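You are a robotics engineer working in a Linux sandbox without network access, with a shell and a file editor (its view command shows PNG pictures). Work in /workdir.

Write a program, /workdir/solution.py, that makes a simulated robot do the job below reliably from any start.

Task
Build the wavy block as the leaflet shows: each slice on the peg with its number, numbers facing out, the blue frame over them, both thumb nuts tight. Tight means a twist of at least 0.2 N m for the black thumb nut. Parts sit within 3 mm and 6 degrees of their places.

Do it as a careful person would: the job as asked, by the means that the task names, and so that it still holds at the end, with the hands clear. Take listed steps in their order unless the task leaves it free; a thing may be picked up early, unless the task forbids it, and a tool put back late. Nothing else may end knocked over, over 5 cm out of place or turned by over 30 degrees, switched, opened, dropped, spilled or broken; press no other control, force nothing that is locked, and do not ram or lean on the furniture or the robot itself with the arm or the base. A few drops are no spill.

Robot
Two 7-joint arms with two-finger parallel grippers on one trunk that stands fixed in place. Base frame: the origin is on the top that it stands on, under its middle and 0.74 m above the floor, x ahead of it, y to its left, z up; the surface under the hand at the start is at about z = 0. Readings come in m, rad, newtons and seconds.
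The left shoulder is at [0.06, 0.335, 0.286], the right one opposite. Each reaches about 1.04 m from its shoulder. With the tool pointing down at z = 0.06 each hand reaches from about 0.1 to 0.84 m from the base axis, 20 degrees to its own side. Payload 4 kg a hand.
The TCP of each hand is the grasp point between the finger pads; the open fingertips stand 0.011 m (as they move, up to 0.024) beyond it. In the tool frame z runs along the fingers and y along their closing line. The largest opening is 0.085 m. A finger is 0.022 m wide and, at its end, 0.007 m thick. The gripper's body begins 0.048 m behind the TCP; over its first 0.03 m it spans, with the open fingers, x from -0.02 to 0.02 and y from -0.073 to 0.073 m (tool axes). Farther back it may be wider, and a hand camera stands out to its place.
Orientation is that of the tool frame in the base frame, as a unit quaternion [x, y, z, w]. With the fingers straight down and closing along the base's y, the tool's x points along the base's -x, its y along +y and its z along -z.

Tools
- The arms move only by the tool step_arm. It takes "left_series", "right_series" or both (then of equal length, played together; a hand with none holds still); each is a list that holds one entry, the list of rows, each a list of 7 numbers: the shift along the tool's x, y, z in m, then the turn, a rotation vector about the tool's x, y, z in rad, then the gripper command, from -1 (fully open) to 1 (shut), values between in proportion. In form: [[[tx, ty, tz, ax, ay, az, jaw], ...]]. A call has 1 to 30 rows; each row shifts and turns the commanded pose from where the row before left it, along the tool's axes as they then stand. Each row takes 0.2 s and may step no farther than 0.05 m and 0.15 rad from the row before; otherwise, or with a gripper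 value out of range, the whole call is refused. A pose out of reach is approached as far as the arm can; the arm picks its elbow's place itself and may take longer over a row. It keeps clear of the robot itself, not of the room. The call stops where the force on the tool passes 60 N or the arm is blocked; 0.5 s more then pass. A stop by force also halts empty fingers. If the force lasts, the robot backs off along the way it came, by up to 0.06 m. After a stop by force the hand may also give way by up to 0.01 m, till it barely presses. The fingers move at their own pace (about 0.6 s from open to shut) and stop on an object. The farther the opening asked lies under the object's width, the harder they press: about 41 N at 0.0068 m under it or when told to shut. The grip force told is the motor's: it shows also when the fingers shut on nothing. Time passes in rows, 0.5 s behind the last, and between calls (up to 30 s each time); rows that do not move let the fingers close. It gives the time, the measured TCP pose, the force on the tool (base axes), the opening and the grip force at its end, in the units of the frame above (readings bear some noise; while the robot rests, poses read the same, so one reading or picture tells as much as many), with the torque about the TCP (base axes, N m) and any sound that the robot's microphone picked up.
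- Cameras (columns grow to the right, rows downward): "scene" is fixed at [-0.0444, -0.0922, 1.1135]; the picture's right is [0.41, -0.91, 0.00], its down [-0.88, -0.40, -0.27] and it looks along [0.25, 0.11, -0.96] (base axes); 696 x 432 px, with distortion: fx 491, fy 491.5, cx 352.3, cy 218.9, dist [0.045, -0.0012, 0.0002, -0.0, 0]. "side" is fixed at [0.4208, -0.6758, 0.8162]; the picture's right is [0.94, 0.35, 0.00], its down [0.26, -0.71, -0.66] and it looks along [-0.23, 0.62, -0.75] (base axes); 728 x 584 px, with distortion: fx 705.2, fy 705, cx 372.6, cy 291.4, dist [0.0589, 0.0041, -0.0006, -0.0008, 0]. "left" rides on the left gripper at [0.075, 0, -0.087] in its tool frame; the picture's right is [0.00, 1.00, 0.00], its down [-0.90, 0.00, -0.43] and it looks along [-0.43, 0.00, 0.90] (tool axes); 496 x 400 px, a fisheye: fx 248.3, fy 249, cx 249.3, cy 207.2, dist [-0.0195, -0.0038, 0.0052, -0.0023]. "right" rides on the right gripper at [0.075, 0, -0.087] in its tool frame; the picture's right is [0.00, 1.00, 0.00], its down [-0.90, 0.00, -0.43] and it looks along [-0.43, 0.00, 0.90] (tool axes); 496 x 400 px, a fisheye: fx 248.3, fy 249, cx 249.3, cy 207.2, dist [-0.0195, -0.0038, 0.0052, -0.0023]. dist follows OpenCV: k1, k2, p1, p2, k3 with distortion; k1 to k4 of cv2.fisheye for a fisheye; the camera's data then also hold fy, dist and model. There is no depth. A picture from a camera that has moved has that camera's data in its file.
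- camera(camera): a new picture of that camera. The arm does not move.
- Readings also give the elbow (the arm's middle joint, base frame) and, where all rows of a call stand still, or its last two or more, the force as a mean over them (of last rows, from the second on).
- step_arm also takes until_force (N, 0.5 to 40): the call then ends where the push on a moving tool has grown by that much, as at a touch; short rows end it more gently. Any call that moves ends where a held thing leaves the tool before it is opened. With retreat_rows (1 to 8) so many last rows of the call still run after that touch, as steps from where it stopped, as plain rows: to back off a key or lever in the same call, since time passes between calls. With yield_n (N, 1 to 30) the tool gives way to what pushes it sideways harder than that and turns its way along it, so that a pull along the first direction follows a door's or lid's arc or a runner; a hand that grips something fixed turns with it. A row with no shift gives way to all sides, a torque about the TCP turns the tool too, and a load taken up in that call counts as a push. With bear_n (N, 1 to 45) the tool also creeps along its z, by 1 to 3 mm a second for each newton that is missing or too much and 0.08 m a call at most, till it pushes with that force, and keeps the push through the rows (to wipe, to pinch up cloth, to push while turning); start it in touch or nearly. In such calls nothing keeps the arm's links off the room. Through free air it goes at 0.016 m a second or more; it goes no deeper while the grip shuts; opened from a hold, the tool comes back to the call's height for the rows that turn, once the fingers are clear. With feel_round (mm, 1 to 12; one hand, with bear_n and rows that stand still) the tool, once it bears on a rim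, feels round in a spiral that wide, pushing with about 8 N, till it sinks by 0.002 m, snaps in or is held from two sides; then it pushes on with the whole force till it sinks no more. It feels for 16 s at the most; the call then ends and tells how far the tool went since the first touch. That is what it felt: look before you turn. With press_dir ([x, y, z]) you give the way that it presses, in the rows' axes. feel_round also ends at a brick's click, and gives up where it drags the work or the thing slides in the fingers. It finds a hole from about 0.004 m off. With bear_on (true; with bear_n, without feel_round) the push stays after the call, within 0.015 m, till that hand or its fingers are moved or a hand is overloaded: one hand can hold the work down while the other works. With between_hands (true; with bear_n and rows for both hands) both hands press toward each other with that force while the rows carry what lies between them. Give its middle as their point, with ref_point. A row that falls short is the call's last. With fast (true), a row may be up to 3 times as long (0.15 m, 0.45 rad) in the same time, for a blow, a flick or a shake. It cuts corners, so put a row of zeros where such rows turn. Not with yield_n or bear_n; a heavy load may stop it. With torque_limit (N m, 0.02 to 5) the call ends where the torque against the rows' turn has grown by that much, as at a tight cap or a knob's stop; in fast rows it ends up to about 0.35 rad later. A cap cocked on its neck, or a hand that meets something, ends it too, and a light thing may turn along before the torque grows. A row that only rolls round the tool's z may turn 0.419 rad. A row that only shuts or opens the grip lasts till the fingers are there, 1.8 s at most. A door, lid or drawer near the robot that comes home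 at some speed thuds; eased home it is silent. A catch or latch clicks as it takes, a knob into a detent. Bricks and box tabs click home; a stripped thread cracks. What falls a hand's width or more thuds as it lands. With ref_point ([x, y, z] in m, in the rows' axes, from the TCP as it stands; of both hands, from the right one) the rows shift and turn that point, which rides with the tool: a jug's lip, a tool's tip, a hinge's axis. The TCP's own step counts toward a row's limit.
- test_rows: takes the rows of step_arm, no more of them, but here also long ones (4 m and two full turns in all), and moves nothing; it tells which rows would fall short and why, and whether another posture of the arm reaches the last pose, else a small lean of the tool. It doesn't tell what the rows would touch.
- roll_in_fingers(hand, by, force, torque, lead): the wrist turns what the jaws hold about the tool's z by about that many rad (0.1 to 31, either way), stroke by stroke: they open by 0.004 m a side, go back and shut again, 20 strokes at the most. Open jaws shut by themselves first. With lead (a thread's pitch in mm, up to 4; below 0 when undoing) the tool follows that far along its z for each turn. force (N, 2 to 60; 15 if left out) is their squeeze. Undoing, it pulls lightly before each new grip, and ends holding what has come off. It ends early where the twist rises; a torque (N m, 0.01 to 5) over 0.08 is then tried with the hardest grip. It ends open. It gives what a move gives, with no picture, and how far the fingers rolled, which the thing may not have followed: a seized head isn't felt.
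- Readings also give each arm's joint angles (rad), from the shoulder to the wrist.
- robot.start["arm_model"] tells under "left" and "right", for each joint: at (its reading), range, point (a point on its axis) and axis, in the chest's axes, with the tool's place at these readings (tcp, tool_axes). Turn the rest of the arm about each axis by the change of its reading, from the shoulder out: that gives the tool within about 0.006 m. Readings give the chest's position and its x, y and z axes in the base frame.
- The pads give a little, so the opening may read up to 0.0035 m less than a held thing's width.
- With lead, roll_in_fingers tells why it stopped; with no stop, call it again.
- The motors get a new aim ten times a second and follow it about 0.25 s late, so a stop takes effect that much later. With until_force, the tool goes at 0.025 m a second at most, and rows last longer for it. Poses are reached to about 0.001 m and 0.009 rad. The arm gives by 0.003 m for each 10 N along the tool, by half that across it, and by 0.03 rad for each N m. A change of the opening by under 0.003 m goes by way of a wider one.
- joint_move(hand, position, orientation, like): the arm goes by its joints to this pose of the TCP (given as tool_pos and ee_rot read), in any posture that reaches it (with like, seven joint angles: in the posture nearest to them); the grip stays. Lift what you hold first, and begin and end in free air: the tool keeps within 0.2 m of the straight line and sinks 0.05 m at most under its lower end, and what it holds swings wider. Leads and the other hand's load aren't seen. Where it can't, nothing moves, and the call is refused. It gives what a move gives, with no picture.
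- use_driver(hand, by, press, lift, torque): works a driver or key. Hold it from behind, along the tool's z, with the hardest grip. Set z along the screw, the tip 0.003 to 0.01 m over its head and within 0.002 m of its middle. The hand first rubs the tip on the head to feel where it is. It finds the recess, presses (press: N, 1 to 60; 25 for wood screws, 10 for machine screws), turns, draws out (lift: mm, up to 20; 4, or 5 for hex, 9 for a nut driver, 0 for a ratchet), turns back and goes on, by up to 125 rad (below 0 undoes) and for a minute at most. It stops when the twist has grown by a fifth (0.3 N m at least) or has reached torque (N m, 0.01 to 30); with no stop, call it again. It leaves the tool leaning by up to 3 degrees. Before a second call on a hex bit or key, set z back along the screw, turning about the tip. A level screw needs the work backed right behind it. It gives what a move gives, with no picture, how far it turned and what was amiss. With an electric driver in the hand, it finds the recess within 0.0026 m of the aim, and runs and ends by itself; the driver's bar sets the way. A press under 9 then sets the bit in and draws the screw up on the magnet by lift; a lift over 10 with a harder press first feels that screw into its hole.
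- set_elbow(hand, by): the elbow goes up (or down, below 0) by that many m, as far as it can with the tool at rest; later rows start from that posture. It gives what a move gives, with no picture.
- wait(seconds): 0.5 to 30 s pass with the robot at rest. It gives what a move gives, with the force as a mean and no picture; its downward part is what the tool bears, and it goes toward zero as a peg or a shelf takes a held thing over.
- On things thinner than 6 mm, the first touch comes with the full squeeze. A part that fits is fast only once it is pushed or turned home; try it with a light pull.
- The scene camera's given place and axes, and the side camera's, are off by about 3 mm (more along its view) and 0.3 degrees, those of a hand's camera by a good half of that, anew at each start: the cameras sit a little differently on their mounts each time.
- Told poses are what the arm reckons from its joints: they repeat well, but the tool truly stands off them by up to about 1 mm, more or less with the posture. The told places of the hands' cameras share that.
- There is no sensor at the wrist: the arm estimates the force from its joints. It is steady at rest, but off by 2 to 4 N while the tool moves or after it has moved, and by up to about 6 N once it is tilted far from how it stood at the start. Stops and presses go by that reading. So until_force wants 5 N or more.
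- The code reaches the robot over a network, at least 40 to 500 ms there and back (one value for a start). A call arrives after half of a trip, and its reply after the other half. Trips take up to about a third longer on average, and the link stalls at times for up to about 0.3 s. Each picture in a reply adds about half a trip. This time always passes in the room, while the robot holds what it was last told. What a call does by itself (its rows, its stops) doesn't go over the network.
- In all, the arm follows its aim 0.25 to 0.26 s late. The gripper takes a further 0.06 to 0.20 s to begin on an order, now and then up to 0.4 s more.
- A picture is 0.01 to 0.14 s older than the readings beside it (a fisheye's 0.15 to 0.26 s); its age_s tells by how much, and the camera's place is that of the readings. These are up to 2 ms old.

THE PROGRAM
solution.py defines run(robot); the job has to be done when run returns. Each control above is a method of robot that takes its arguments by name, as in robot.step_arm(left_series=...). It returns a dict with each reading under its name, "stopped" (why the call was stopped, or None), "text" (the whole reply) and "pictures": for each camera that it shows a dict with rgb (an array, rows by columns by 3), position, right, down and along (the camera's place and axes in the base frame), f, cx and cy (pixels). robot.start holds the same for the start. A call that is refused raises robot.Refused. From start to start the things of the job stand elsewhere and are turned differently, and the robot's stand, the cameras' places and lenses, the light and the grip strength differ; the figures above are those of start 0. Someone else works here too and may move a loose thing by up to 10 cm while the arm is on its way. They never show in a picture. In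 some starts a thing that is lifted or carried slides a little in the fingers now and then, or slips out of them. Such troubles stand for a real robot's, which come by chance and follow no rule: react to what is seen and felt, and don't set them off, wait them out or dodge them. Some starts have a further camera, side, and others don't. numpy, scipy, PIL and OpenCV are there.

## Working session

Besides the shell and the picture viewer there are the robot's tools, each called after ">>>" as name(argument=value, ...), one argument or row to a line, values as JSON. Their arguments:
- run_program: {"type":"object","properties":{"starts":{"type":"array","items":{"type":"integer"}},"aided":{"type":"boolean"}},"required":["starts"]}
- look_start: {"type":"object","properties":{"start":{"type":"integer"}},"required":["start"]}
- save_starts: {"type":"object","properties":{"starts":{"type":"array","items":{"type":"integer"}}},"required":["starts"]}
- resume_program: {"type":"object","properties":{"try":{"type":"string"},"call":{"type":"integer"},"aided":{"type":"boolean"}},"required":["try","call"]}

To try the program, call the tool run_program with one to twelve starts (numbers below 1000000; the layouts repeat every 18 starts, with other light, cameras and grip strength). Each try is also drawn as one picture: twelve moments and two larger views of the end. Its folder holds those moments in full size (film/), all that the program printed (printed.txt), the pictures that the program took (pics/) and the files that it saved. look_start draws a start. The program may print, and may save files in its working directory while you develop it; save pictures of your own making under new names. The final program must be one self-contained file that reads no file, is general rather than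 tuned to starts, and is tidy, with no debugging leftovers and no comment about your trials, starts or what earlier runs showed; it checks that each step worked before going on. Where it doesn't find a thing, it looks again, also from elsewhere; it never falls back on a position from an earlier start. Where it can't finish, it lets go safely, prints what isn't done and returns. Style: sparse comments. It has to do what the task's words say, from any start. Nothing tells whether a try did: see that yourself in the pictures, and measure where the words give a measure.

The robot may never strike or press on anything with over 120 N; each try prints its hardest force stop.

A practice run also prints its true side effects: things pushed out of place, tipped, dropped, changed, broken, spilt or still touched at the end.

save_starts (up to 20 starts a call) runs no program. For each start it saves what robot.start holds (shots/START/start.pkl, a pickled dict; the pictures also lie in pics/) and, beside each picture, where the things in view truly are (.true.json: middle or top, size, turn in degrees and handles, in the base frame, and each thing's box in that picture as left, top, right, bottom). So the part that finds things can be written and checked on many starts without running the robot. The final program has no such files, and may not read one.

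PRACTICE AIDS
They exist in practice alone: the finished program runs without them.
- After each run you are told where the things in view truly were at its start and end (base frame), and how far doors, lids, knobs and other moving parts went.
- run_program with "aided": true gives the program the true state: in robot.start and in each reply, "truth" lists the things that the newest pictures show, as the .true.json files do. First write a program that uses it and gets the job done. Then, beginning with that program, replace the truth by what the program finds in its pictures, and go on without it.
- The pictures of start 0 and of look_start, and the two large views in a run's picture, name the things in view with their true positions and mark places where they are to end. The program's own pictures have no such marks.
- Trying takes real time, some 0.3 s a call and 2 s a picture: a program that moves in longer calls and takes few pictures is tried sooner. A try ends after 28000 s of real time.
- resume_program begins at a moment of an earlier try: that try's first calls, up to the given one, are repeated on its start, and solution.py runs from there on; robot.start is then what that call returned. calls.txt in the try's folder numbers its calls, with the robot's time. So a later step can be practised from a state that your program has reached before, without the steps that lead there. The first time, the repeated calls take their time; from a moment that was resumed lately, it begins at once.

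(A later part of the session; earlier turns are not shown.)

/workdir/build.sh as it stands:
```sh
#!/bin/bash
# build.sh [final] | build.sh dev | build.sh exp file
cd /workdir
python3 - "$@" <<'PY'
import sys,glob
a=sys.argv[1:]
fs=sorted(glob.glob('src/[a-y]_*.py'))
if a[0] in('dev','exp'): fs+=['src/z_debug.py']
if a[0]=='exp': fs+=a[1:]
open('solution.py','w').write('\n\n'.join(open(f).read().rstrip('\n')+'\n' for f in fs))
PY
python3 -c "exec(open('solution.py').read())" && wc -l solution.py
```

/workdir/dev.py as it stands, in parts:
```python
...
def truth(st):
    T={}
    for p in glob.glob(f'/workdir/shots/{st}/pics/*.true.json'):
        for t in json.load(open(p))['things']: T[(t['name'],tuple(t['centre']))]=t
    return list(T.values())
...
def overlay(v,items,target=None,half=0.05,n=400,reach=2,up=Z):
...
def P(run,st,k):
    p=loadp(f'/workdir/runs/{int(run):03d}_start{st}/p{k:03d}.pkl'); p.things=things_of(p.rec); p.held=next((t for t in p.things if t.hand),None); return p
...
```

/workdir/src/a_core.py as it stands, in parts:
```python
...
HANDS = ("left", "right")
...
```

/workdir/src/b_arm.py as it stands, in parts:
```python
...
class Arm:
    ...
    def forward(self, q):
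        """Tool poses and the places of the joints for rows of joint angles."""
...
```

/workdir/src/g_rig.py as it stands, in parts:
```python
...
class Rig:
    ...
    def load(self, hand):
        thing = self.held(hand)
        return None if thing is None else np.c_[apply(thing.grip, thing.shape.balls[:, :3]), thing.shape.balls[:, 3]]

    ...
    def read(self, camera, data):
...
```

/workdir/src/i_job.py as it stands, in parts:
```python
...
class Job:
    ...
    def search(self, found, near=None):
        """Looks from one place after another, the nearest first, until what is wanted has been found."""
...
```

View /workdir/v/a.png

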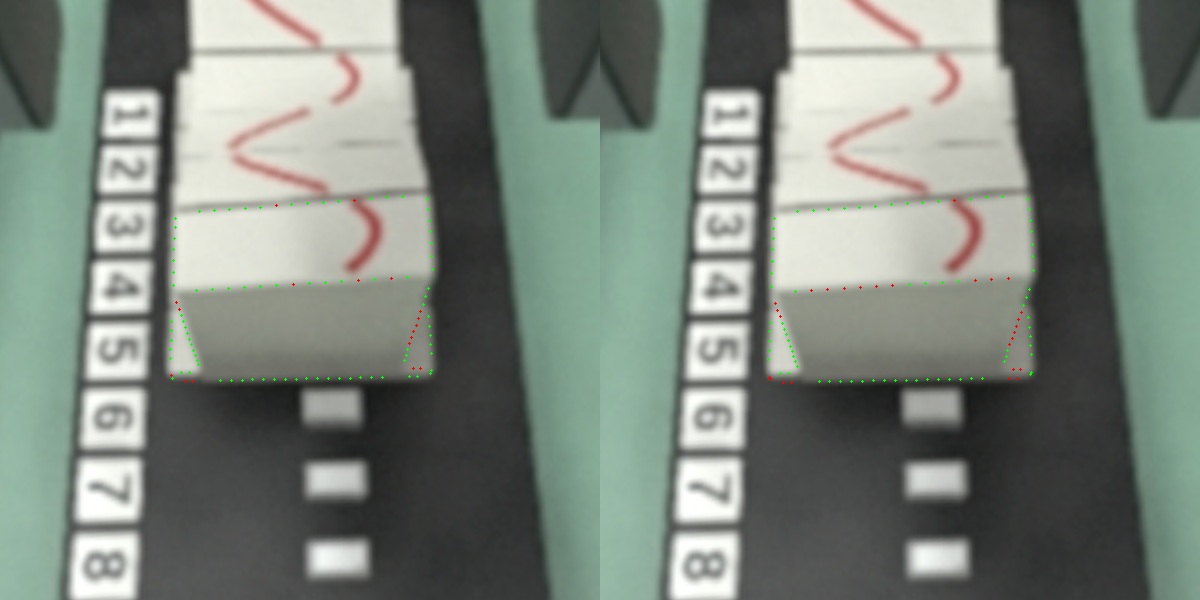

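```bash
cd /workdir && grep -n "refused" -B14 -A6 runs/008_start5/printed.txt | cut -c1-330 | head -70; python3 - <<'E'
from dev import *
for t in truth(4): print({k:v for k,v in t.items() if k!='box'})
import pickle
s=pickle.load(open('shots/4/start.pkl','rb')); print(s['arm_model']['left']['range'], s['arm_model']['right']['range'])
for h in HANDS: print(Arm(s['arm_model'][h],np.zeros(3)).signs)
E
```

```text
148-   #87 210.1 joint_move left  p=[0.102, 0.3802, 0.408] F=[0.3, -0.8, 0.9] w=0.0853 q7=-2.396  
149-   #88 211.2 step_arm right  p=[0.2897, 0.0835, 0.1381] F=[0.3, 1.5, -2.1] w=0.0741 q7=-2.597  
150-   #89 214.6 joint_move right  p=[0.2769, 0.3739, 0.1389] F=[-0.2, 1.5, -1.3] w=0.0741 q7=-2.36  
151-   picture p038 right (#90) cpu=27
152-     follow slice4(0.277,0.374,-70) moved [2.1 -0.0 -0.4 | -0.0 0.1 -0.4] there=True doubt=-1.29 support 0.49
153-   #91 217.6 step_arm right  p=[0.2784, 0.3712, 0.0927] F=[0.3, 1.4, 0.9] w=0.0741 q7=-2.334  
154-   picture p039 right (#92) cpu=28
155-     follow slice4(0.277,0.375,-70) moved [-0.5 -0.4 -0.6 | 0.0 0.1 0.2] there=True doubt=-1.29 support 0.76
156-   #93 220.5 step_arm right {'until_force': 10} p=[0.2778, 0.3719, 0.0476] F=[-0.2, 0.8, -1.3] w=0.0741 q7=-2.316  
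157-   picture p040 right (#94) cpu=28
158-     follow slice4(0.277,0.375,-70) moved [-0.6 0.4 0.4 | 0.0 -0.0 -0.1] there=True doubt=-1.29 support 0.75
159-   #95 222.6 step_arm right  p=[0.2774, 0.3719, 0.0477] F=[-0.1, 1.7, -3.0] w=0.0521 q7=-2.313  
160-   #96 224.2 step_arm right  p=[0.2771, 0.3718, 0.1384] F=[-0.3, 2.6, -3.6] w=0.0521 q7=-2.349  
161-   #97 228.5 joint_move right  p=[0.3404, 0.4536, 0.1637] F=[-0.1, 1.8, -2.1] w=0.0521 q7=-1.211  
162:trying again: joint_move was refused: it found no way there; nothing moved
163:giving up: joint_move was refused: it found no way there; nothing moved
164:the hands could not be cleared: joint_move was refused: it found no way there; nothing moved
165-not done: slice 4, slice 5, slice 6, slice 7, slice 8, the frame, a thumb nut, a thumb nut
{'name': 'block slice', 'centre': [0.399, -0.209, 0.026], 'size': [0.018, 0.068, 0.051], 'yaw': 142.0, 'tilt': 0, 'foot_top_z': [0.0, 0.051]}
{'name': 'block slice', 'centre': [0.141, 0.237, 0.022], 'size': [0.018, 0.068, 0.044], 'yaw': -117.0, 'tilt': 0, 'foot_top_z': [0.0, 0.045]}
{'name': 'block slice', 'centre': [0.187, 0.071, 0.029], 'size': [0.018, 0.068, 0.057], 'yaw': -69.0, 'tilt': 0, 'foot_top_z': [0.0, 0.057]}
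{'name': 'block slice', 'centre': [0.464, 0.385, 0.034], 'size': [0.018, 0.068, 0.068], 'yaw': -110.0, 'tilt': 0, 'foot_top_z': [0.0, 0.068]}
{'name': 'block slice', 'centre': [0.509, -0.212, 0.035], 'size': [0.018, 0.068, 0.07], 'yaw': 168.0, 'tilt': 0, 'foot_top_z': [0.0, 0.07]}
{'name': 'block slice', 'centre': [0.253, -0.252, 0.034], 'size': [0.018, 0.068, 0.068], 'yaw': -117.0, 'tilt': 0, 'foot_top_z': [0.0, 0.068]}
{'name': 'block slice', 'centre': [0.174, 0.356, 0.029], 'size': [0.018, 0.068, 0.057], 'yaw': -60.0, 'tilt': 0, 'foot_top_z': [0.0, 0.058]}
{'name': 'block slice', 'centre': [0.34, 0.355, 0.027], 'size': [0.018, 0.068, 0.053], 'yaw': 94.0, 'tilt': 0, 'foot_top_z': [0.0, 0.053]}
{'name': 'blue clamp frame', 'centre': [0.421, 0.152, 0.007], 'size': [0.26, 0.076, 0.014], 'yaw': -82.0, 'tilt': 0, 'foot_top_z': [0.0, 0.014]}
{'name': 'black thumb nut', 'centre': [0.198, 0.299, 0.008], 'size': [0.026, 0.026, 0.015], 'yaw': -71.0, 'tilt': 0, 'foot_top_z': [0.0, 0.015]}
{'name': 'black thumb nut', 'centre': [0.214, -0.178, 0.008], 'size': [0.026, 0.026, 0.015], 'yaw': 76.0, 'tilt': 0, 'foot_top_z': [0.0, 0.015]}
{'name': 'leaflet', 'centre': [0.613, 0.073, 0.133], 'size': [0.42, 0.193, 0.265], 'yaw': -86.0, 'tilt': 0, 'foot_top_z': [0.0, 0.265]}
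{'name': 'filament spool', 'centre': [0.605, -0.41, 0.033], 'size': [0.2, 0.2, 0.065], 'yaw': 90.0, 'tilt': 0, 'foot_top_z': [0.0, 0.065]}
[[-3.05433, 3.05433], [-2.19911, 2.19911], [-3.05433, 3.05433], [0.03491, 2.53073], [-3.05433, 3.05433], [-2.04204, 2.04204], [-3.05433, 3.05433]] [[-3.05433, 3.05433], [-2.19911, 2.19911], [-3.05433, 3.05433], [0.03491, 2.53073], [-3.05433, 3.05433], [-2.04204, 2.04204], [-3.05433, 3.05433]]
[-1.  1.  1.  1.  1.  1.  1.]
[ 1.  1. -1.  1. -1.  1. -1.]
```

```bash
cd /workdir && for s in 0 1 3 4 5 6; do echo == $s; grep -n "see: new" runs/008_start$s/printed.txt | cut -c1-260 | awk 'NR<=14'; done; grep -h -o "{'[a-z ]*" runs/008*/printed.txt | sort | uniq -c; cat runs/008_start0/calls.txt | tail -3; ls runs/008_start0 | grep -v pkl
```

```text
== 0
2:     see: new ['plate(0.278,0.059,-90)', 'leaflet(0.474,0.049,-90)', 'frame(0.410,0.059,-88)', 'slice7(0.322,0.418,-29)', 'slice3(0.185,-0.174,65)', 'slice4(0.333,0.299,-67)', 'slice2(0.102,0.077,-122)', 'slice1(0.475,-0.200,75)', 'slice6(0.271,-0.225,-122)'
535:     see: new ['frame(0.410,0.146,93)'] gone [] missing []
== 1
2:     see: new ['plate(0.279,-0.135,-90)', 'leaflet(0.499,-0.202,-84)', 'frame(0.144,-0.121,-96)', 'slice4(0.393,0.107,-88)', 'slice8(0.065,0.128,89)', 'slice3(0.413,-0.510,-24)', 'slice5(0.373,-0.423,-92)', 'slice2(0.294,0.094,79)', 'slice1(0.306,-0.315,63)'
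4:     see: new ['slice7(0.410,0.228,-78)'] gone [] missing ['slice']
6:     see: new ['slice6(0.157,-0.446,-88)'] gone [] missing []
341:     see: new [] gone ['slice5(0.291,-0.148,-90)'] missing ['slice']
359:     see: new [] gone ['nut(0.265,-0.549,-0)'] missing ['nut', 'slice']
363:     see: new ['nut(0.266,-0.551,-0)'] gone [] missing ['slice']
379:     see: new [] gone ['nut(0.524,0.103,-0)', 'slice7(0.401,0.233,-82)'] missing ['nut', 'slice']
381:     see: new ['slice7(0.401,0.232,-82)', 'nut(0.524,0.103,0)'] gone [] missing ['slice']
414:     see: new [] gone ['nut(0.265,-0.549,-0)'] missing ['nut', 'slice']
424:     see: new ['nut(0.255,-0.544,0)'] gone [] missing ['slice']
434:     see: new ['slice5(-0.004,-0.478,11)'] gone [] missing []
440:     see: new [] gone ['nut(0.524,0.103,-0)', 'slice5(-0.004,-0.478,11)'] missing ['nut', 'slice']
444:     see: new ['nut(0.524,0.103,0)'] gone [] missing ['slice']
457:     see: new [] gone ['nut(0.266,-0.550,-0)'] missing ['nut', 'slice']
== 3
2:     see: new ['plate(0.290,0.060,-90)', 'leaflet(0.514,0.086,-95)', 'frame(0.400,-0.039,-82)', 'slice6(0.294,-0.241,-92)', 'slice7(0.278,0.271,154)', 'slice3(0.167,-0.025,-153)', 'slice4(0.367,0.319,-81)', 'slice8(0.439,0.152,-96)', 'slice5(0.579,-0.194,-24
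136:     see: new ['nut(0.564,-0.321,-0)'] gone [] missing []
217:     see: new [] gone ['slice8(0.434,0.151,-97)'] missing ['slice']
228:     see: new ['slice8(0.436,0.152,-97)'] gone [] missing []
443:     see: new [] gone ['nut(0.564,-0.330,0)'] missing []
== 4
2:     see: new ['plate(0.287,0.059,-90)', 'leaflet(0.514,0.066,-85)', 'frame(0.418,0.151,-82)', 'slice8(0.337,0.353,95)', 'slice4(0.459,0.383,-110)', 'slice6(0.250,-0.252,-117)', 'slice2(0.139,0.235,-117)', 'slice7(0.171,0.354,-59)', 'slice5(0.505,-0.212,168)
496:     see: new ['nut(0.412,0.252,0)'] gone [] missing []
504:     see: new [] gone ['nut(0.412,0.252,0)'] missing ['nut']
538:     see: new ['nut(0.413,-0.269,-0)'] gone [] missing []
543:     see: new [] gone ['nut(0.413,-0.269,-0)'] missing ['nut']
559:     see: new ['nut(0.412,-0.270,0)'] gone [] missing []
564:     see: new [] gone ['nut(0.412,-0.270,0)'] missing ['nut']
580:     see: new ['nut(0.412,-0.269,-0)'] gone [] missing []
585:     see: new [] gone ['nut(0.412,-0.269,-0)'] missing ['nut']
601:     see: new ['nut(0.412,-0.269,-0)'] gone [] missing []
606:     see: new [] gone ['nut(0.412,-0.269,-0)'] missing ['nut']
622:     see: new ['nut(0.413,-0.270,0)'] gone [] missing []
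627:     see: new [] gone ['nut(0.413,-0.270,0)'] missing ['nut']
643:     see: new ['nut(0.412,-0.269,0)'] gone [] missing []
== 5
2:     see: new ['plate(0.289,0.063,-90)', 'leaflet(0.493,0.019,-89)', 'frame(0.416,0.089,89)', 'slice6(0.376,-0.200,-130)', 'slice8(0.165,0.192,-20)', 'slice4(0.277,0.376,-70)', 'slice5(0.264,-0.334,-139)', 'slice7(0.200,0.328,-98)', 'slice3(0.427,-0.317,-25)
== 6
2:     see: new ['plate(0.293,-0.044,-90)', 'leaflet(0.507,-0.066,-91)', 'frame(0.433,-0.059,91)', 'slice4(0.349,0.259,-82)', 'slice7(0.488,0.224,-112)', 'slice6(0.160,-0.359,-115)', 'slice8(0.357,0.182,68)', 'slice2(0.193,0.125,104)', 'slice1(0.293,-0.340,86)
186:     see: new ['slice2(0.187,0.129,104)'] gone [] missing []
197:     see: new ['slice2(0.187,0.128,104)'] gone [] missing []
211:     see: new ['slice2(0.187,0.129,104)'] gone [] missing []
513:     see: new [] gone ['nut(0.136,0.036,0)'] missing ['nut']
652:     see: new ['nut(0.133,0.035,0)'] gone [] missing []
     45 {'bear
      7 {'by
      7 {'fingers rolled
     10 {'left hand out of reach
      4 {'stops so far
     23 {'the left tool went since the first touch
      9 {'the right tool went since the first touch
    219 {'until
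374 836.8 s step_arm
375 838.5 s step_arm
376 840.0 s step_arm
calls.txt
film
film.png
pics
printed.txt
solution.py
```

```bash
cd /workdir && sed -n 176,215p runs/008_start6/printed.txt | cut -c1-220; echo; sed -n 530,545p runs/008_start4/printed.txt | cut -c1-200; sed -n 135p runs/008_start3/printed.txt;  sed -n '358p;378p;413p;433p;439p' runs/008_start1/printed.txt; sed -n '512p' runs/008_start6/printed.txt; sed -n '216p' runs/008_start3/printed.txt; sed -n '495p;503p' runs/008_start4/printed.txt
```

```text
   #102 176.7 joint_move right  p=[0.4749, -0.435, 0.2345] F=[0.8, 0.5, 0.7] w=0.074 q7=1.388  
   #103 181.2 joint_move right  p=[0.1876, 0.137, 0.1281] F=[1.2, 0.9, -0.3] w=0.0745 q7=0.476  
   picture p041 right (#104) cpu=28
     follow slice2(0.188,0.129,104) moved [-2.7 2.2 0.1 | -0.0 0.1 -0.0] there=True doubt=-0.10 support 0.85
   #105 183.1 step_arm right  p=[0.1871, 0.1339, 0.0679] F=[-0.3, -1.4, -0.3] w=0.0745 q7=0.466  
   picture p042 right (#106) cpu=28
     follow slice2(0.188,0.129,104) moved [0.0 0.0 0.0 | 0.0 0.0 0.0] there=False doubt=-0.10 support 0.19
planning anew: the slice has moved
   #107 184.8 step_arm right  p=[0.1867, 0.1337, 0.1309] F=[0.4, -2.1, 0.1] w=0.0745 q7=0.466  
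   picture p043 right (#108) cpu=29
     see: new ['slice2(0.187,0.129,104)'] gone [] missing []
PLAN slice2(0.187,0.129,104) right ('fit', 0.0, 0.0, 0.0) final=True goal=[0.2889 0.0068] q=[ 1.3028  0.5944  0.      1.6538 -0.0001  0.8941  0.5113] -> [ 0.9635  0.4302  0.      1.9043 -0.001   0.8058 -2.5331]
   #109 186.6 joint_move right  p=[0.1856, 0.1338, 0.1282] F=[0.9, -1.7, 0.4] w=0.074 q7=0.48  
   picture p044 right (#110) cpu=30
     follow slice2(0.188,0.128,104) moved [-0.6 -0.3 0.0 | 0.0 0.0 -0.0] there=True doubt=-0.32 support 0.76
   #111 188.0 step_arm right  p=[0.1869, 0.1335, 0.0679] F=[3.0, 0.6, 0.4] w=0.0745 q7=0.494  
   picture p045 right (#112) cpu=30
     follow slice2(0.188,0.128,104) moved [0.0 0.0 0.0 | 0.0 0.0 0.0] there=False doubt=-0.32 support 0.17
planning anew: the slice has moved
   #113 189.8 step_arm right  p=[0.1869, 0.1327, 0.1298] F=[1.1, -0.6, 0.6] w=0.0745 q7=0.49  
   picture p046 right (#114) cpu=30
     see: new ['slice2(0.187,0.128,104)'] gone [] missing []
PLAN slice2(0.187,0.128,104) right ('fit', 0.0, 0.0, 0.0) final=True goal=[0.2889 0.0068] q=[1.3033 0.5943 0.     1.6536 0.0014 0.8953 0.5091] -> [ 0.9635  0.4302  0.      1.9043 -0.001   0.8058 -2.5331]
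   #115 191.3 joint_move right  p=[0.1858, 0.1333, 0.1276] F=[1.5, -0.9, 0.8] w=0.074 q7=0.489  
   picture p047 right (#116) cpu=31
     follow slice2(0.187,0.128,104) moved [-0.0 0.2 0.2 | 0.1 0.0 0.2] there=True doubt=-0.43 support 0.80
   #117 192.7 step_arm right  p=[0.1857, 0.1334, 0.0676] F=[0.0, -1.2, 0.0] w=0.0745 q7=0.48  
   picture p048 right (#118) cpu=31
     follow slice2(0.187,0.127,104) moved [-1.3 0.4 0.6 | 0.0 -0.0 -0.2] there=True doubt=-0.43 support 0.72
   #119 194.6 step_arm right {'until_force': 10} p=[0.1866, 0.1319, 0.0384] F=[2.4, 1.0, -1.2] w=0.074 q7=0.476  
   picture p049 right (#120) cpu=31
     follow slice2(0.187,0.127,104) moved [0.0 0.0 0.0 | 0.0 0.0 0.0] there=False doubt=-0.43 support 0.17
planning anew: the slice has moved
   #121 196.6 step_arm right  p=[0.186, 0.1322, 0.1303] F=[0.8, 1.8, 1.6] w=0.0745 q7=0.494  
   picture p050 right (#122) cpu=32
     see: new ['slice2(0.187,0.129,104)'] gone [] missing []
PLAN slice2(0.187,0.129,104) right ('fit', 0.0, 0.0, 0.0) final=True goal=[0.2889 0.0068] q=[ 1.3018  0.595   0.      1.6524 -0.0018  0.895   0.5094] -> [ 0.9635  0.4302  0.      1.9043 -0.001   0.8058 -2.5331]
   #123 198.1 joint_move right  p=[0.1864, 0.1341, 0.1281] F=[1.0, 1.8, 1.3] w=0.0745 q7=0.494  
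   picture p051 right (#124) cpu=32
     follow slice2(0.188,0.128,104) moved [-0.7 -0.1 0.1 | 0.1 -0.0 0.2] there=True doubt=-0.51 support 0.80

   picture p122 scene (#334) cpu=49
   #335 915.5 joint_move left  p=[0.4083, 0.2975, 0.302] F=[0.6, -2.0, -1.2] w=0.0 q7=-0.279  
   #336 918.8 joint_move left  p=[0.2464, 0.5704, 0.3001] F=[1.4, -1.9, -0.9] w=0.0 q7=0.019  
   picture p123 left (#337) cpu=50
   picture p124 scene (#338) cpu=51
   #339 924.1 joint_move right  p=[0.269, -0.1196, 0.3004] F=[2.0, -0.8, -0.4] w=0.0452 q7=0.014  
   picture p125 right (#340) cpu=51
   picture p126 scene (#341) cpu=52
     see: new ['nut(0.413,-0.269,-0)'] gone [] missing []
PLAN nut(0.413,-0.269,-0) right ('fit', np.float64(0.5235987755982988), 0.0, 0.0) final=True goal=[0.2907 0.1737] q=[0.1665 0.3983 0.     2.0741 0.     0.6692 0.3571] -> [ 1.1384  0.7091  0.      1.33
   #342 928.7 joint_move right  p=[0.4134, -0.2697, 0.117] F=[-0.8, -1.2, 1.8] w=0.0452 q7=0.36  
   picture p127 right (#343) cpu=52
     follow nut(0.413,-0.269,-0) moved [0.0 0.0 0.0 | 0.0 0.0 0.0] there=False support 0.00
     see: new [] gone ['nut(0.413,-0.269,-0)'] missing ['nut']
planning anew: the nut is not as it seemed
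   picture p128 right (#344) cpu=53
     follow slice3(0.168,-0.023,-154) moved [-10.1 -8.7 -0.1 | -0.1 -0.1 -1.1] there=True doubt=-4.07 support 0.45
   picture p081 right (#210) cpu=58
   picture p093 right (#228) cpu=75
   picture p114 right (#260) cpu=118
   picture p125 scene (#278) cpu=133
     follow slice5(-0.004,-0.478,11) moved [0.0 0.0 0.0 | 0.0 0.0 0.0] there=False doubt=0.60 support 0.00
   picture p107 right (#292) cpu=43
     follow slice5(0.578,-0.193,-25) moved [-0.9 3.3 -0.3 | 0.1 -0.0 0.2] there=True doubt=-0.04 support 0.81
   picture p105 scene (#304) cpu=40
     follow nut(0.412,0.252,0) moved [0.0 0.0 0.0 | 0.0 0.0 0.0] there=False support 0.00
```

```bash
cd /workdir && cat > t24.py <<'E'
from dev import *
ims=[]
def one(st,k,pt,half=0.08):
    p=P(8,st,k)
    im=overlay(p,[(t.shape,t.T) for t in p.things if t.kind!='leaflet'],target=np.array(pt),half=half,n=400)
    cv2.putText(im,f'{st} {k}',(5,20),0,0.6,(0,255,255),1); ims.append(im)
one(4,126,(0.413,-0.269,0.01)); one(4,105,(0.412,0.252,0.01)); one(1,125,(-0.004,-0.478,0.03)); 
one(1,81,(0.265,-0.549,0.01)); one(1,93,(0.524,0.103,0.01)); one(1,93,(0.401,0.233,0.03)); one(6,107,(0.136,0.036,0.01)); one(6,42,(0.188,0.129,0.02),0.06)
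cv2.imwrite('v/a.png',np.vstack([np.hstack(ims[:4]),np.hstack(ims[4:])]))
E
python3 t24.py; sed -n 130,137p runs/008_start3/printed.txt | cut -c1-150;  sed -n 212,218p runs/008_start3/printed.txt | cut -c1-150
```

```text
SEATED slice2(0.290,0.107,-90) support 0.67
PLAN slice3(0.163,-0.036,-152) left ('fit', 0.0, 0.0, 0.0) final=True goal=[0.2899 0.088 ] q=[1.3067 0.4133 0.     1.9887 0.0006 0.739  1.3533] -> [ 0
   #83 212.1 step_arm left  p=[0.2907, 0.1003, 0.1399] F=[-0.5, -0.1, -0.2] w=0.0749 q7=0.754  
   #84 214.9 joint_move left  p=[0.1576, -0.0382, 0.1292] F=[0.2, 0.2, 1.3] w=0.0749 q7=1.351  
   picture p035 left (#85) cpu=40
     follow slice3(0.168,-0.023,-154) moved [-10.1 -8.7 -0.1 | -0.1 -0.1 -1.1] there=True doubt=-4.07 support 0.45
     see: new ['nut(0.564,-0.321,-0)'] gone [] missing []
   #86 217.8 step_arm left  p=[0.1636, -0.026, 0.0797] F=[-0.4, 2.1, 0.7] w=0.0749 q7=1.377  
PLAN slice5(0.578,-0.196,-25) right ('sides', 1.5707963267948966, np.float64(0.0), np.float64(3.141592653589793)) final=False goal=[ 0.53   -0.2348] q
   #127 278.8 step_arm right  p=[0.3919, -0.2254, 0.3233] F=[0.0, -1.7, 1.0] w=0.0416 q7=-2.613  
   #128 281.3 joint_move right  p=[0.578, -0.1953, 0.1505] F=[0.4, -0.6, 2.5] w=0.0416 q7=-2.248  
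   picture p051 right (#129) cpu=43
     follow slice5(0.578,-0.193,-25) moved [-0.9 3.3 -0.3 | 0.1 -0.0 0.2] there=True doubt=-0.04 support 0.81
     see: new [] gone ['slice8(0.434,0.151,-97)'] missing ['slice']
   #130 286.1 step_arm right  p=[0.5784, -0.1926, 0.0994] F=[0.4, -0.3, 1.5] w=0.0416 q7=-2.248  
```

View /workdir/v/a.png

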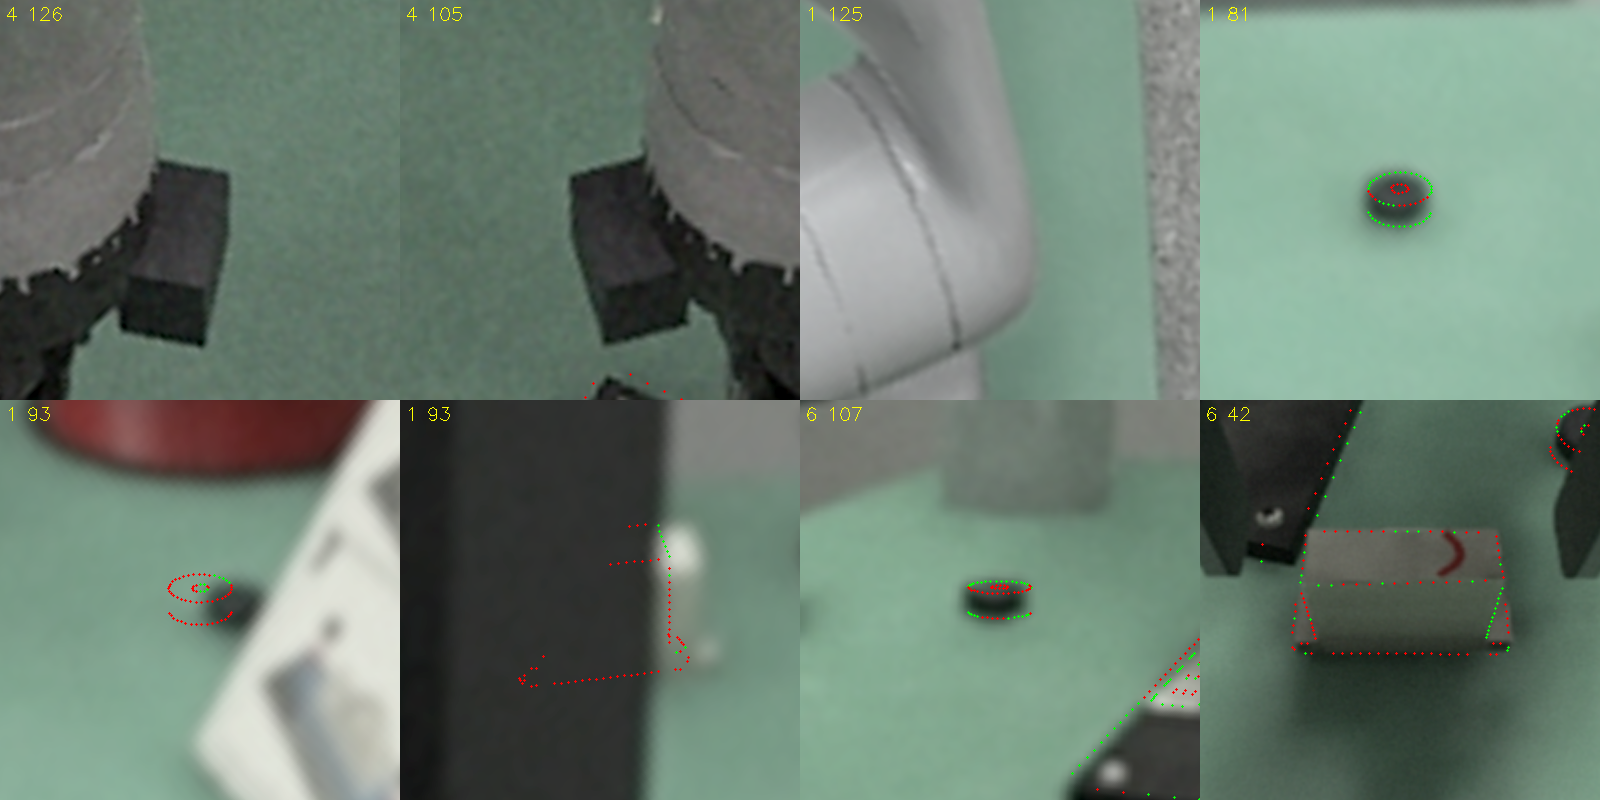

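```bash
cd /workdir && sed -n 140,149p runs/008_start5/printed.txt | cut -c1-400; tail -8 runs/008_start5/calls.txt; cat t21.py; grep -h "out of reach" runs/008*/printed.txt | cut -c1-100,150-400 | head
```

```text
     plate [-0.2 -0.2 0.1 | 0.0 0.0 -0.1] support 0.83
     error [-0.7 0.1 -0.4 | 0.1 0.3 0.2]
   #84 204.9 step_arm right  p=[0.29, 0.0838, 0.0499] F=[-1.0, 3.1, -1.2] w=0.066 q7=-2.59  
   #85 206.6 step_arm right  p=[0.2895, 0.0834, 0.1383] F=[0.8, 2.3, -2.6] w=0.066 q7=-2.592  
   picture p037 right (#86) cpu=26
     plate [0.2 -0.1 -0.1 | -0.0 -0.0 -0.0] support 0.91
SEATED slice3(0.290,0.089,-90) support 0.74
PLAN slice4(0.277,0.376,-70) right ('ends', 0.0, np.float64(0.2617993877991494), np.float64(0.0)) final=False goal=[0.44  0.309] q=[ 1.1949  1.0486  0.      0.7063 -0.1919  1.1922 -2.3546] -> [1.1333 1.1887 0.     0.3948 0.2385 1.4486 1.9922]
   #87 210.1 joint_move left  p=[0.102, 0.3802, 0.408] F=[0.3, -0.8, 0.9] w=0.0853 q7=-2.396  
   #88 211.2 step_arm right  p=[0.2897, 0.0835, 0.1381] F=[0.3, 1.5, -2.1] w=0.0741 q7=-2.597  
90 214.9 s camera
91 217.6 s step_arm
92 217.8 s camera
93 220.5 s step_arm
94 220.8 s camera
95 222.6 s step_arm
96 224.2 s step_arm
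97 228.5 s joint_move
from t13 import *
def true_scene(st):
    sc=Scene(); rig=Rig(R(st),sc)
    for cam in ('scene','left','right'):
        p=rig.read(cam,rig.state['pictures'][cam]); sc.measure_table(p)
        for k in FIXED:
            if not sc.of(k): sc.discover(k,SOUGHT[k],p)
    P=sc.of('plate')[0]
    if np.sin(yaw_of(P.T))>0: P.T=P.T@HALF_TURN
    for n,T in tr_things(st).items():
        t=Thing('slice',SLICES[n],T); t.number=n; sc.things.append(t)
    for u in truth(st):
        if 'nut' in u['name']: sc.things.append(Thing('nut',NUT,flat(*u['centre'][:2],0)))
        if 'frame' in u['name']: sc.things.append(Thing('frame',FRAME,flat(*u['centre'][:2],np.radians(u['yaw']))))
    sc.bare=ndimage.binary_closing(sc.bare,iterations=3)
    return sc,rig
if __name__=='__main__':
  for st in (map(int,sys.argv[1:]) if sys.argv[1:] else range(18)):
    sc,rig=true_scene(st); pl=Planner(rig); P=sc.of('plate')[0].T; out=[]
    jobs=[(next(t for t in sc.things if t.number==n),[pose(((n-4.5)*PITCH*MM,0,0))]) for n in SLICES]+[(sc.of('frame')[0],[pose(Z*.008)])]+[(t,[pose((s*STUD*MM,0,.0216))]) for t,s in zip(sorted(sc.of('nut'),key=lambda t:-t.T[1,3]),(-1,1))]
    t0=time.time()
    for t,homes in jobs:
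        s=f'{t.kind[0]}{t.number or ""}:'
        for k in range(3):
            try: p=pl.plan(t,homes)
            except Trouble as e: s+='FAIL'; t.T=P@homes[0]; t.home=homes[0]; break
            s+=p.hand[0]+('' if p.final else f'[{p.grasp.name[0]},{np.degrees(p.grasp.name[2]):.0f}]')
            t.T=p.goal
            if p.final: t.home=homes[0]; break
        out.append(s)
    print(st,round(time.time()-t0),' '.join(out),flush=True)
   #344 565.8 step_arm left {'bear_n': 5, 'torque_limit': 0.4} p=[0.2841, -0.0648, 0.0629] F=[-6.3, of reach, approached as far as the arm can': 'row 16 (row 16: joint 7 at its end (1 is at the shoulder); short by 0.0 m and 0.122 rad)'}
   #280 572.5 step_arm left {'bear_n': 5, 'torque_limit': 0.4} p=[0.263, -0.0913, 0.0563] F=[1.2, 1.nd): the held thing left the tool; the commanded pose is now the measured one {'left hand out of reach, approached as far as the arm can': 'row 16 (row 16: joint 7 at its end (1 is at the shoulder); short by 0.0 m and 0.122 rad)'}
   #299 606.0 step_arm left {'bear_n': 5, 'torque_limit': 0.4} p=[0.29, -0.0546, 0.0791] F=[1.3, 0.6h, approached as far as the arm can': 'row 16 (row 16: joint 7 at its end (1 is at the shoulder); short by 0.0 m and 0.122 rad)'}
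   #326 653.5 step_arm left {'bear_n': 5, 'torque_limit': 0.4} p=[0.2908, -0.0543, 0.0784] F=[-0.1, reach, approached as far as the arm can': 'row 16 (row 16: joint 7 at its end (1 is at the shoulder); short by 0.0 m and 0.122 rad)'}
   #353 701.5 step_arm left {'bear_n': 5, 'torque_limit': 0.4} p=[0.2901, -0.0542, 0.0788] F=[1.7, -reach, approached as far as the arm can': 'row 16 (row 16: joint 7 at its end (1 is at the shoulder); short by 0.0 m and 0.122 rad)'}
   #380 747.8 step_arm left {'bear_n': 5, 'torque_limit': 0.4} p=[0.2911, -0.0546, 0.0789] F=[-0.1, each, approached as far as the arm can': 'row 16 (row 16: joint 7 at its end (1 is at the shoulder); short by 0.0 m and 0.122 rad)'}
   #408 797.9 step_arm left {'bear_n': 5, 'torque_limit': 0.4} p=[0.292, -0.0553, 0.0788] F=[-0.5, -each, approached as far as the arm can': 'row 16 (row 16: joint 7 at its end (1 is at the shoulder); short by 0.0 m and 0.122 rad)'}
   #435 843.4 step_arm left {'bear_n': 5, 'torque_limit': 0.4} p=[0.2918, -0.0545, 0.0788] F=[0.7, 0each, approached as far as the arm can': 'row 16 (row 16: joint 7 at its end (1 is at the shoulder); short by 0.0 m and 0.122 rad)'}
   #463 893.1 step_arm left {'bear_n': 5, 'torque_limit': 0.4} p=[0.2907, -0.0537, 0.0793] F=[2.3, -each, approached as far as the arm can': 'row 16 (row 16: joint 6, 7 at its end (1 is at the shoulder); short by 0.0 m and 0.105 rad)'}
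   #299 816.6 step_arm left {'bear_n': 5, 'torque_limit': 0.4} p=[0.2672, 0.1429, 0.0745] F=[-4.1, 4nd): the held thing left the tool; the commanded pose is now the measured one {'left hand out of reach, approached as far as the arm can': 'row 17 (row 17: joint 6, 7 at its end (1 is at the shoulder); short by 0.0 m and 0.14 rad)'}
```

```bash
cd /workdir && cat > exp3.py <<'E'
def run(robot):
    import pickle
    model = pickle.load(open('/workdir/shots/5/start.pkl','rb'))['arm_model'] if False else None
    st = dict(robot.start)
    print(sorted(st))
    print(st['right_joint angles'], st['left_joint angles'])
    arm = Arm(MODEL, np.array(st['chest position']))
    def go(q, like=True):
        T = arm.forward(np.array(q))[0][0]
        try:
            r = robot.joint_move(hand='right', position=T[:3,3].tolist(), orientation=Rotation.from_matrix(T[:3,:3]).as_quat().tolist(), **({'like': list(map(float,q))} if like else {}))
            print('ok', np.round(q,2), T[:3,3].round(3), '->', r['right_joint angles'], r['right_tool_pos'], r['stopped']); return True
        except robot.Refused as e:
            print('REFUSED', np.round(q,2), T[:3,3].round(3), e); return False
    q0 = np.array(st['right_joint angles'])
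    goal = np.array([1.1333, 1.1887, 0., 0.3948, 0.2385, 1.4486, 1.9922])
    for f in (1, 0.75, 0.5, 0.25, 0.1):
        if go(q0 + f * (goal - q0)): go(q0)
    for q4 in (0.7, 0.6, 0.5, 0.45, 0.4, 0.35, 0.3):
        q = goal.copy(); q[3] = q4; q[1] -= (q4 - 0.3948) * 0.5; q[6] = q0[6]
        if go(q): go(q0)
    for q4 in (0.8, 0.7, 0.6, 0.5):
        q = goal.copy(); q[3] = q4; q[1] -= (q4 - 0.3948) * 0.5
        if go(q): go(q0)
E
python3 - <<'E'
import pickle
m=pickle.load(open('/workdir/shots/5/start.pkl','rb'))['arm_model']['right']
import numpy as np
open('/workdir/exp3m.py','w').write('MODEL = '+repr({k:np.array(v).tolist() for k,v in m.items()})+'\n')
E
./build.sh exp exp3m.py exp3.py
```

```text
1784 solution.py
```

>>> resume_program(
  try="008_start5",
  call=97,
)

```text
start 5: the program ran to its end; ended at 273 s after 25 calls; force stops 0; side effects: wb slice is still touched; picture: runs/009_start5/film.png
truly, at the start (base frame, m): block slice middle [0.195, -0.002, 0.026], turned 95.0 degrees; block slice middle [0.195, 0.109, 0.022], turned -119.0 degrees; block slice middle [0.428, -0.32, 0.029], turned -25.0 degrees; block slice middle [0.277, 0.373, 0.034], turned -70.0 degrees; block slice middle [0.264, -0.336, 0.035], turned -140.0 degrees; block slice middle [0.376, -0.203, 0.034], turned -130.0 degrees; block slice middle [0.2, 0.324, 0.029], turned -98.0 degrees; block slice middle [0.166, 0.189, 0.027], turned -20.0 degrees; blue clamp frame middle [0.417, 0.086, 0.007], turned -91.0 degrees; black thumb nut middle [0.348, 0.352, 0.008], turned 146.0 degrees; black thumb nut middle [0.238, -0.268, 0.008], turned -34.0 degrees; leaflet middle [0.588, 0.018, 0.133], turned -89.0 degrees; filament spool middle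 [0.605, -0.41, 0.033], turned 90.0 degrees
truly, at the end (base frame, m): block slice middle [0.29, 0.125, 0.038], turned -90.0 degrees; block slice middle [0.29, 0.106, 0.034], turned -90.0 degrees; block slice middle [0.29, 0.088, 0.041], turned -90.0 degrees; block slice middle [0.342, 0.467, 0.137], turned -11.0 degrees; block slice middle [0.264, -0.336, 0.035], turned -140.0 degrees; block slice middle [0.376, -0.203, 0.034], turned -130.0 degrees; block slice middle [0.2, 0.324, 0.029], turned -98.0 degrees; block slice middle [0.166, 0.189, 0.027], turned -20.0 degrees; blue clamp frame middle [0.417, 0.086, 0.007], turned -91.0 degrees; black thumb nut middle [0.348, 0.352, 0.008], turned 146.0 degrees; black thumb nut middle [0.238, -0.268, 0.008], turned -34.0 degrees; filament spool middle [0.605, 0.53, 0.033], turned 90.0 degrees
04  0.    0.7   0.24  1.45 -1.21] [0.404 0.238 0.148] -> [1.138, 1.037, 0.021, 0.695, 0.216, 1.452, -1.201] [0.404, 0.2375, 0.1482] None
ok [ 1.19  1.12  0.06  0.56 -0.23  1.   -1.21] [0.34  0.453 0.162] -> [1.185, 1.115, 0.038, 0.565, -0.202, 0.991, -1.222] [0.3403, 0.4538, 0.163] None
ok [ 1.13  1.09  0.    0.6   0.24  1.45 -1.21] [0.416 0.263 0.145] -> [1.141, 1.091, 0.03, 0.59, 0.213, 1.456, -1.197] [0.4156, 0.2629, 0.1444] None
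ok [ 1.19  1.12  0.06  0.56 -0.23  1.   -1.21] [0.34  0.453 0.162] -> [1.192, 1.114, 0.059, 0.574, -0.222, 0.988, -1.215] [0.3402, 0.453, 0.1625] None
ok [ 1.13  1.14  0.    0.5   0.24  1.45 -1.21] [0.427 0.286 0.142] -> [1.141, 1.134, 0.024, 0.504, 0.218, 1.443, -1.21] [0.4265, 0.2867, 0.142] None
ok [ 1.19  1.12  0.06  0.56 -0.23  1.   -1.21] [0.34  0.453 0.162] -> [1.189, 1.126, 0.063, 0.543, -0.227, 1.014, -1.213] [0.3405, 0.4541, 0.1624] None
ok [ 1.13  1.16  0.    0.45  0.24  1.45 -1.21] [0.432 0.297 0.141] -> [1.141, 1.157, 0.038, 0.461, 0.206, 1.436, -1.206] [0.4321, 0.2978, 0.1405] None
ok [ 1.19  1.12  0.06  0.56 -0.23  1.   -1.21] [0.34  0.453 0.162] -> [1.19, 1.117, 0.058, 0.562, -0.225, 0.997, -1.215] [0.3395, 0.454, 0.1626] None
ok [ 1.13  1.19  0.    0.4   0.24  1.45 -1.21] [0.437 0.308 0.14 ] -> [1.136, 1.19, 0.016, 0.393, 0.225, 1.456, -1.21] [0.4366, 0.3073, 0.1387] None
ok [ 1.19  1.12  0.06  0.56 -0.23  1.   -1.21] [0.34  0.453 0.162] -> [1.189, 1.117, 0.059, 0.564, -0.227, 0.997, -1.215] [0.3404, 0.4535, 0.163] None
ok [ 1.13  1.21  0.    0.35  0.24  1.45 -1.21] [0.442 0.318 0.139] -> [1.136, 1.216, 0.012, 0.339, 0.229, 1.457, -1.206] [0.4419, 0.3178, 0.1384] None
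ok [ 1.19  1.12  0.06  0.56 -0.23  1.   -1.21] [0.34  0.453 0.162] -> [1.19, 1.117, 0.066, 0.565, -0.239, 0.993, -1.21] [0.3405, 0.4539, 0.1627] None
ok [ 1.13  1.24  0.    0.3   0.24  1.45 -1.21] [0.446 0.328 0.138] -> [1.138, 1.244, 0.045, 0.279, 0.194, 1.463, -1.196] [0.4462, 0.3282, 0.1374] None
ok [ 1.19  1.12  0.06  0.56 -0.23  1.   -1.21] [0.34  0.453 0.162] -> [1.19, 1.115, 0.059, 0.567, -0.223, 0.995, -1.218] [0.3402, 0.453, 0.1632] None
REFUSED [1.13 0.99 0.   0.8  0.24 1.45 1.99] [0.392 0.212 0.151] it found no way there; nothing moved
REFUSED [1.13 1.04 0.   0.7  0.24 1.45 1.99] [0.404 0.238 0.148] it found no way there; nothing moved
REFUSED [1.13 1.09 0.   0.6  0.24 1.45 1.99] [0.416 0.263 0.145] it found no way there; nothing moved
REFUSED [1.13 1.14 0.   0.5  0.24 1.45 1.99] [0.427 0.286 0.142] it found no way there; nothing moved
```

```bash
cd /workdir && head -14 runs/009_start5/printed.txt | cut -c1-900; python3 - <<'E'
import re,glob
# largest q7 change in accepted joint moves
out=[]
for f in glob.glob('/workdir/runs/008*/printed.txt'):
    last={}
    for l in open(f):
        m=re.search(r'#(\d+) \S+ (\w+) (left|right).* p=\[(.*?)\].*q7=(-?[\d.]+)',l)
        if m:
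            h,q=m.group(3),float(m.group(5))
            if m.group(2)=='joint_move' and h in last: out.append((round(abs(q-last[h]),2),f[14:24],m.group(1)))
            last[h]=q
print(sorted(out)[-40:])
E
```

```text
['arm_model', 'chest axes', 'chest position', 'left_ee_rot', 'left_elbow', 'left_ft_force', 'left_grasp_force', 'left_gripper_width', 'left_joint angles', 'left_moment', 'left_tool_pos', 'pictures', 'right_ee_rot', 'right_elbow', 'right_ft_force', 'right_grasp_force', 'right_gripper_width', 'right_joint angles', 'right_moment', 'right_tool_pos', 'stopped', 'text', 'time_s']
[1.19, 1.117, 0.065, 0.564, -0.234, 0.997, -1.211] [-0.93, -0.597, -0.009, 1.899, -0.005, 1.843, -2.396]
REFUSED [1.13 1.19 0.   0.39 0.24 1.45 1.99] [0.438 0.309 0.14 ] it found no way there; nothing moved
REFUSED [1.15 1.17 0.02 0.44 0.12 1.34 1.19] [0.411 0.348 0.137] it found no way there; nothing moved
REFUSED [1.16 1.15 0.03 0.48 0.   1.22 0.39] [0.386 0.385 0.14 ] it found no way there; nothing moved
ok [ 1.18  1.13  0.05  0.52 -0.12  1.11 -0.41] [0.361 0.421 0.149] -> [1.169, 1.138, 0.017, 0.517, -0.08, 1.112, -0.424] [0.3616, 0.4208, 0.1488] None
ok [ 1.19  1.12  0.06  0.56 -0.23  1.   -1.21] [0.34  0.453 0.162] -> [1.192, 1.119, 0.063, 0.559, -0.227, 1.0, -1.216] [0.3396, 0.454, 0.1623] None
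ok [ 1.18  1.12  0.06  0.55 -0.19  1.04 -0.89] [0.348 0.441 0.156] -> [1.176, 1.129, 0.03, 0.539, -0.157, 1.045, -0.899] [0.3484, 0.4407, 0.1553] None
ok [ 1.19  1.12  0.06  0.56 -0.23  1.   -1.21] [0.34  0.453 0.162] -> [1.19, 1.119, 0.061, 0.559, -0.225, 1.002, -1.218] [0.3402, 0.4531, 0.1623] None
ok [ 1.13  1.04  0.    0.7   0.24  1.45 -1.21] [0.404 0.238 0.148] -> [1.138, 1.037, 0.021, 0.695, 0.216, 1.452, -1.201] [0.404, 0.2375, 0.1482] None
ok [ 1.19  1.12  0.06  0.56 -0.23  1.   -1.21] [0.34  0.453 0.162] -> [1.185, 1.115, 0.038, 0.565, -0.202, 0.991, -1.222] [0.3403, 0.4538, 0.163] None
ok [ 1.13  1.09  0.    0.6   0.24  1.45 -1.21] [0.416 0.263 0.145] -> [1.141, 1.091, 0.03, 0.59, 0.213, 1.456, -1.197] [0.4156, 0.2629, 0.1444] None
ok [ 1.19  1.12  0.06  0.56 -0.23  1.   -1.21] [0.34  0.453 0.162] -> [1.192, 1.114, 0.059, 0.574, -0.222, 0.988, -1.215] [0.3402, 0.453, 0.1625] None
ok [ 1.13  1.14  0.    0.5   0.24  1.45 -1.21] [0.427 0.286 0.142] -> [1.141, 1.134, 0.024, 0.504, 0.218, 1.443, -1.21] [0.4265, 0.2867, 0.142] None
[(3.2, '008_start1', '1406'), (3.2, '008_start1', '1446'), (3.2, '008_start1', '1595'), (3.2, '008_start1', '1675'), (3.2, '008_start1', '243'), (3.2, '008_start1', '364'), (3.2, '008_start1', '404'), (3.2, '008_start1', '524'), (3.2, '008_start1', '711'), (3.2, '008_start1', '862'), (3.2, '008_start1', '970'), (3.31, '008_start4', '292'), (3.35, '008_start3', '273'), (3.36, '008_start6', '31'), (3.48, '008_start3', '70'), (3.55, '008_start6', '400'), (3.57, '008_start1', '840'), (3.58, '008_start1', '898'), (3.97, '008_start0', '182'), (3.98, '008_start3', '203'), (4.15, '008_start4', '264'), (4.3, '008_start3', '21'), (4.48, '008_start4', '93'), (4.55, '008_start1', '553'), (4.55, '008_start4', '1137'), (4.55, '008_start4', '852'), (4.56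, '008_start1', '1585'), (4.56, '008_start1', '239'), (4.56, '008_start1', '255'), (4.56, '008_start4', '1248'), (4.56, '008_start4', '325'), (4.57, '008_start1', '1607'), (4.61, '008_start4', '45'), (4.75, '008_start4', '21'), (4.8, '008_start4', '30'), (5.21, '008_start4', '126'), (5.22, '008_start4', '117'), (5.23, '008_start5', '52'), (5.27, '008_start5', '44'), (5.32, '008_start0', '191')]
```

```bash
cd /workdir && python3 - <<'E'
s=open('exp3.py').read()
s=s[:s.index('    for f in (1,')]+'''    r = robot.test_rows(right_series=[[[0,0,0,0,0,-0.4,1.0]]*8]); print(r['text'][:1500])
    for f in np.linspace(0, 1, 9)[1:]:
        go(q0 + f * (goal - q0))
    go(q0)
    for f in np.linspace(0, 1, 9)[-2::-1]:
        go(q0 + f * (goal - q0))
    q = np.array([0.4, 1.1, 0, 0.56, 0, 1.48, -1.2]); q[0] = 1.16; q[1] = 0.95
    go(q); q[6] = 2.0; go(q)
    q[3] = 1.0; q[1] = 0.8; q[5] = 1.34; q[6] = -1.2; go(q); q[6] = 2.0; go(q)
'''
open('exp3.py','w').write(s)
E
./build.sh exp exp3m.py exp3.py
```

```text
1785 solution.py
```

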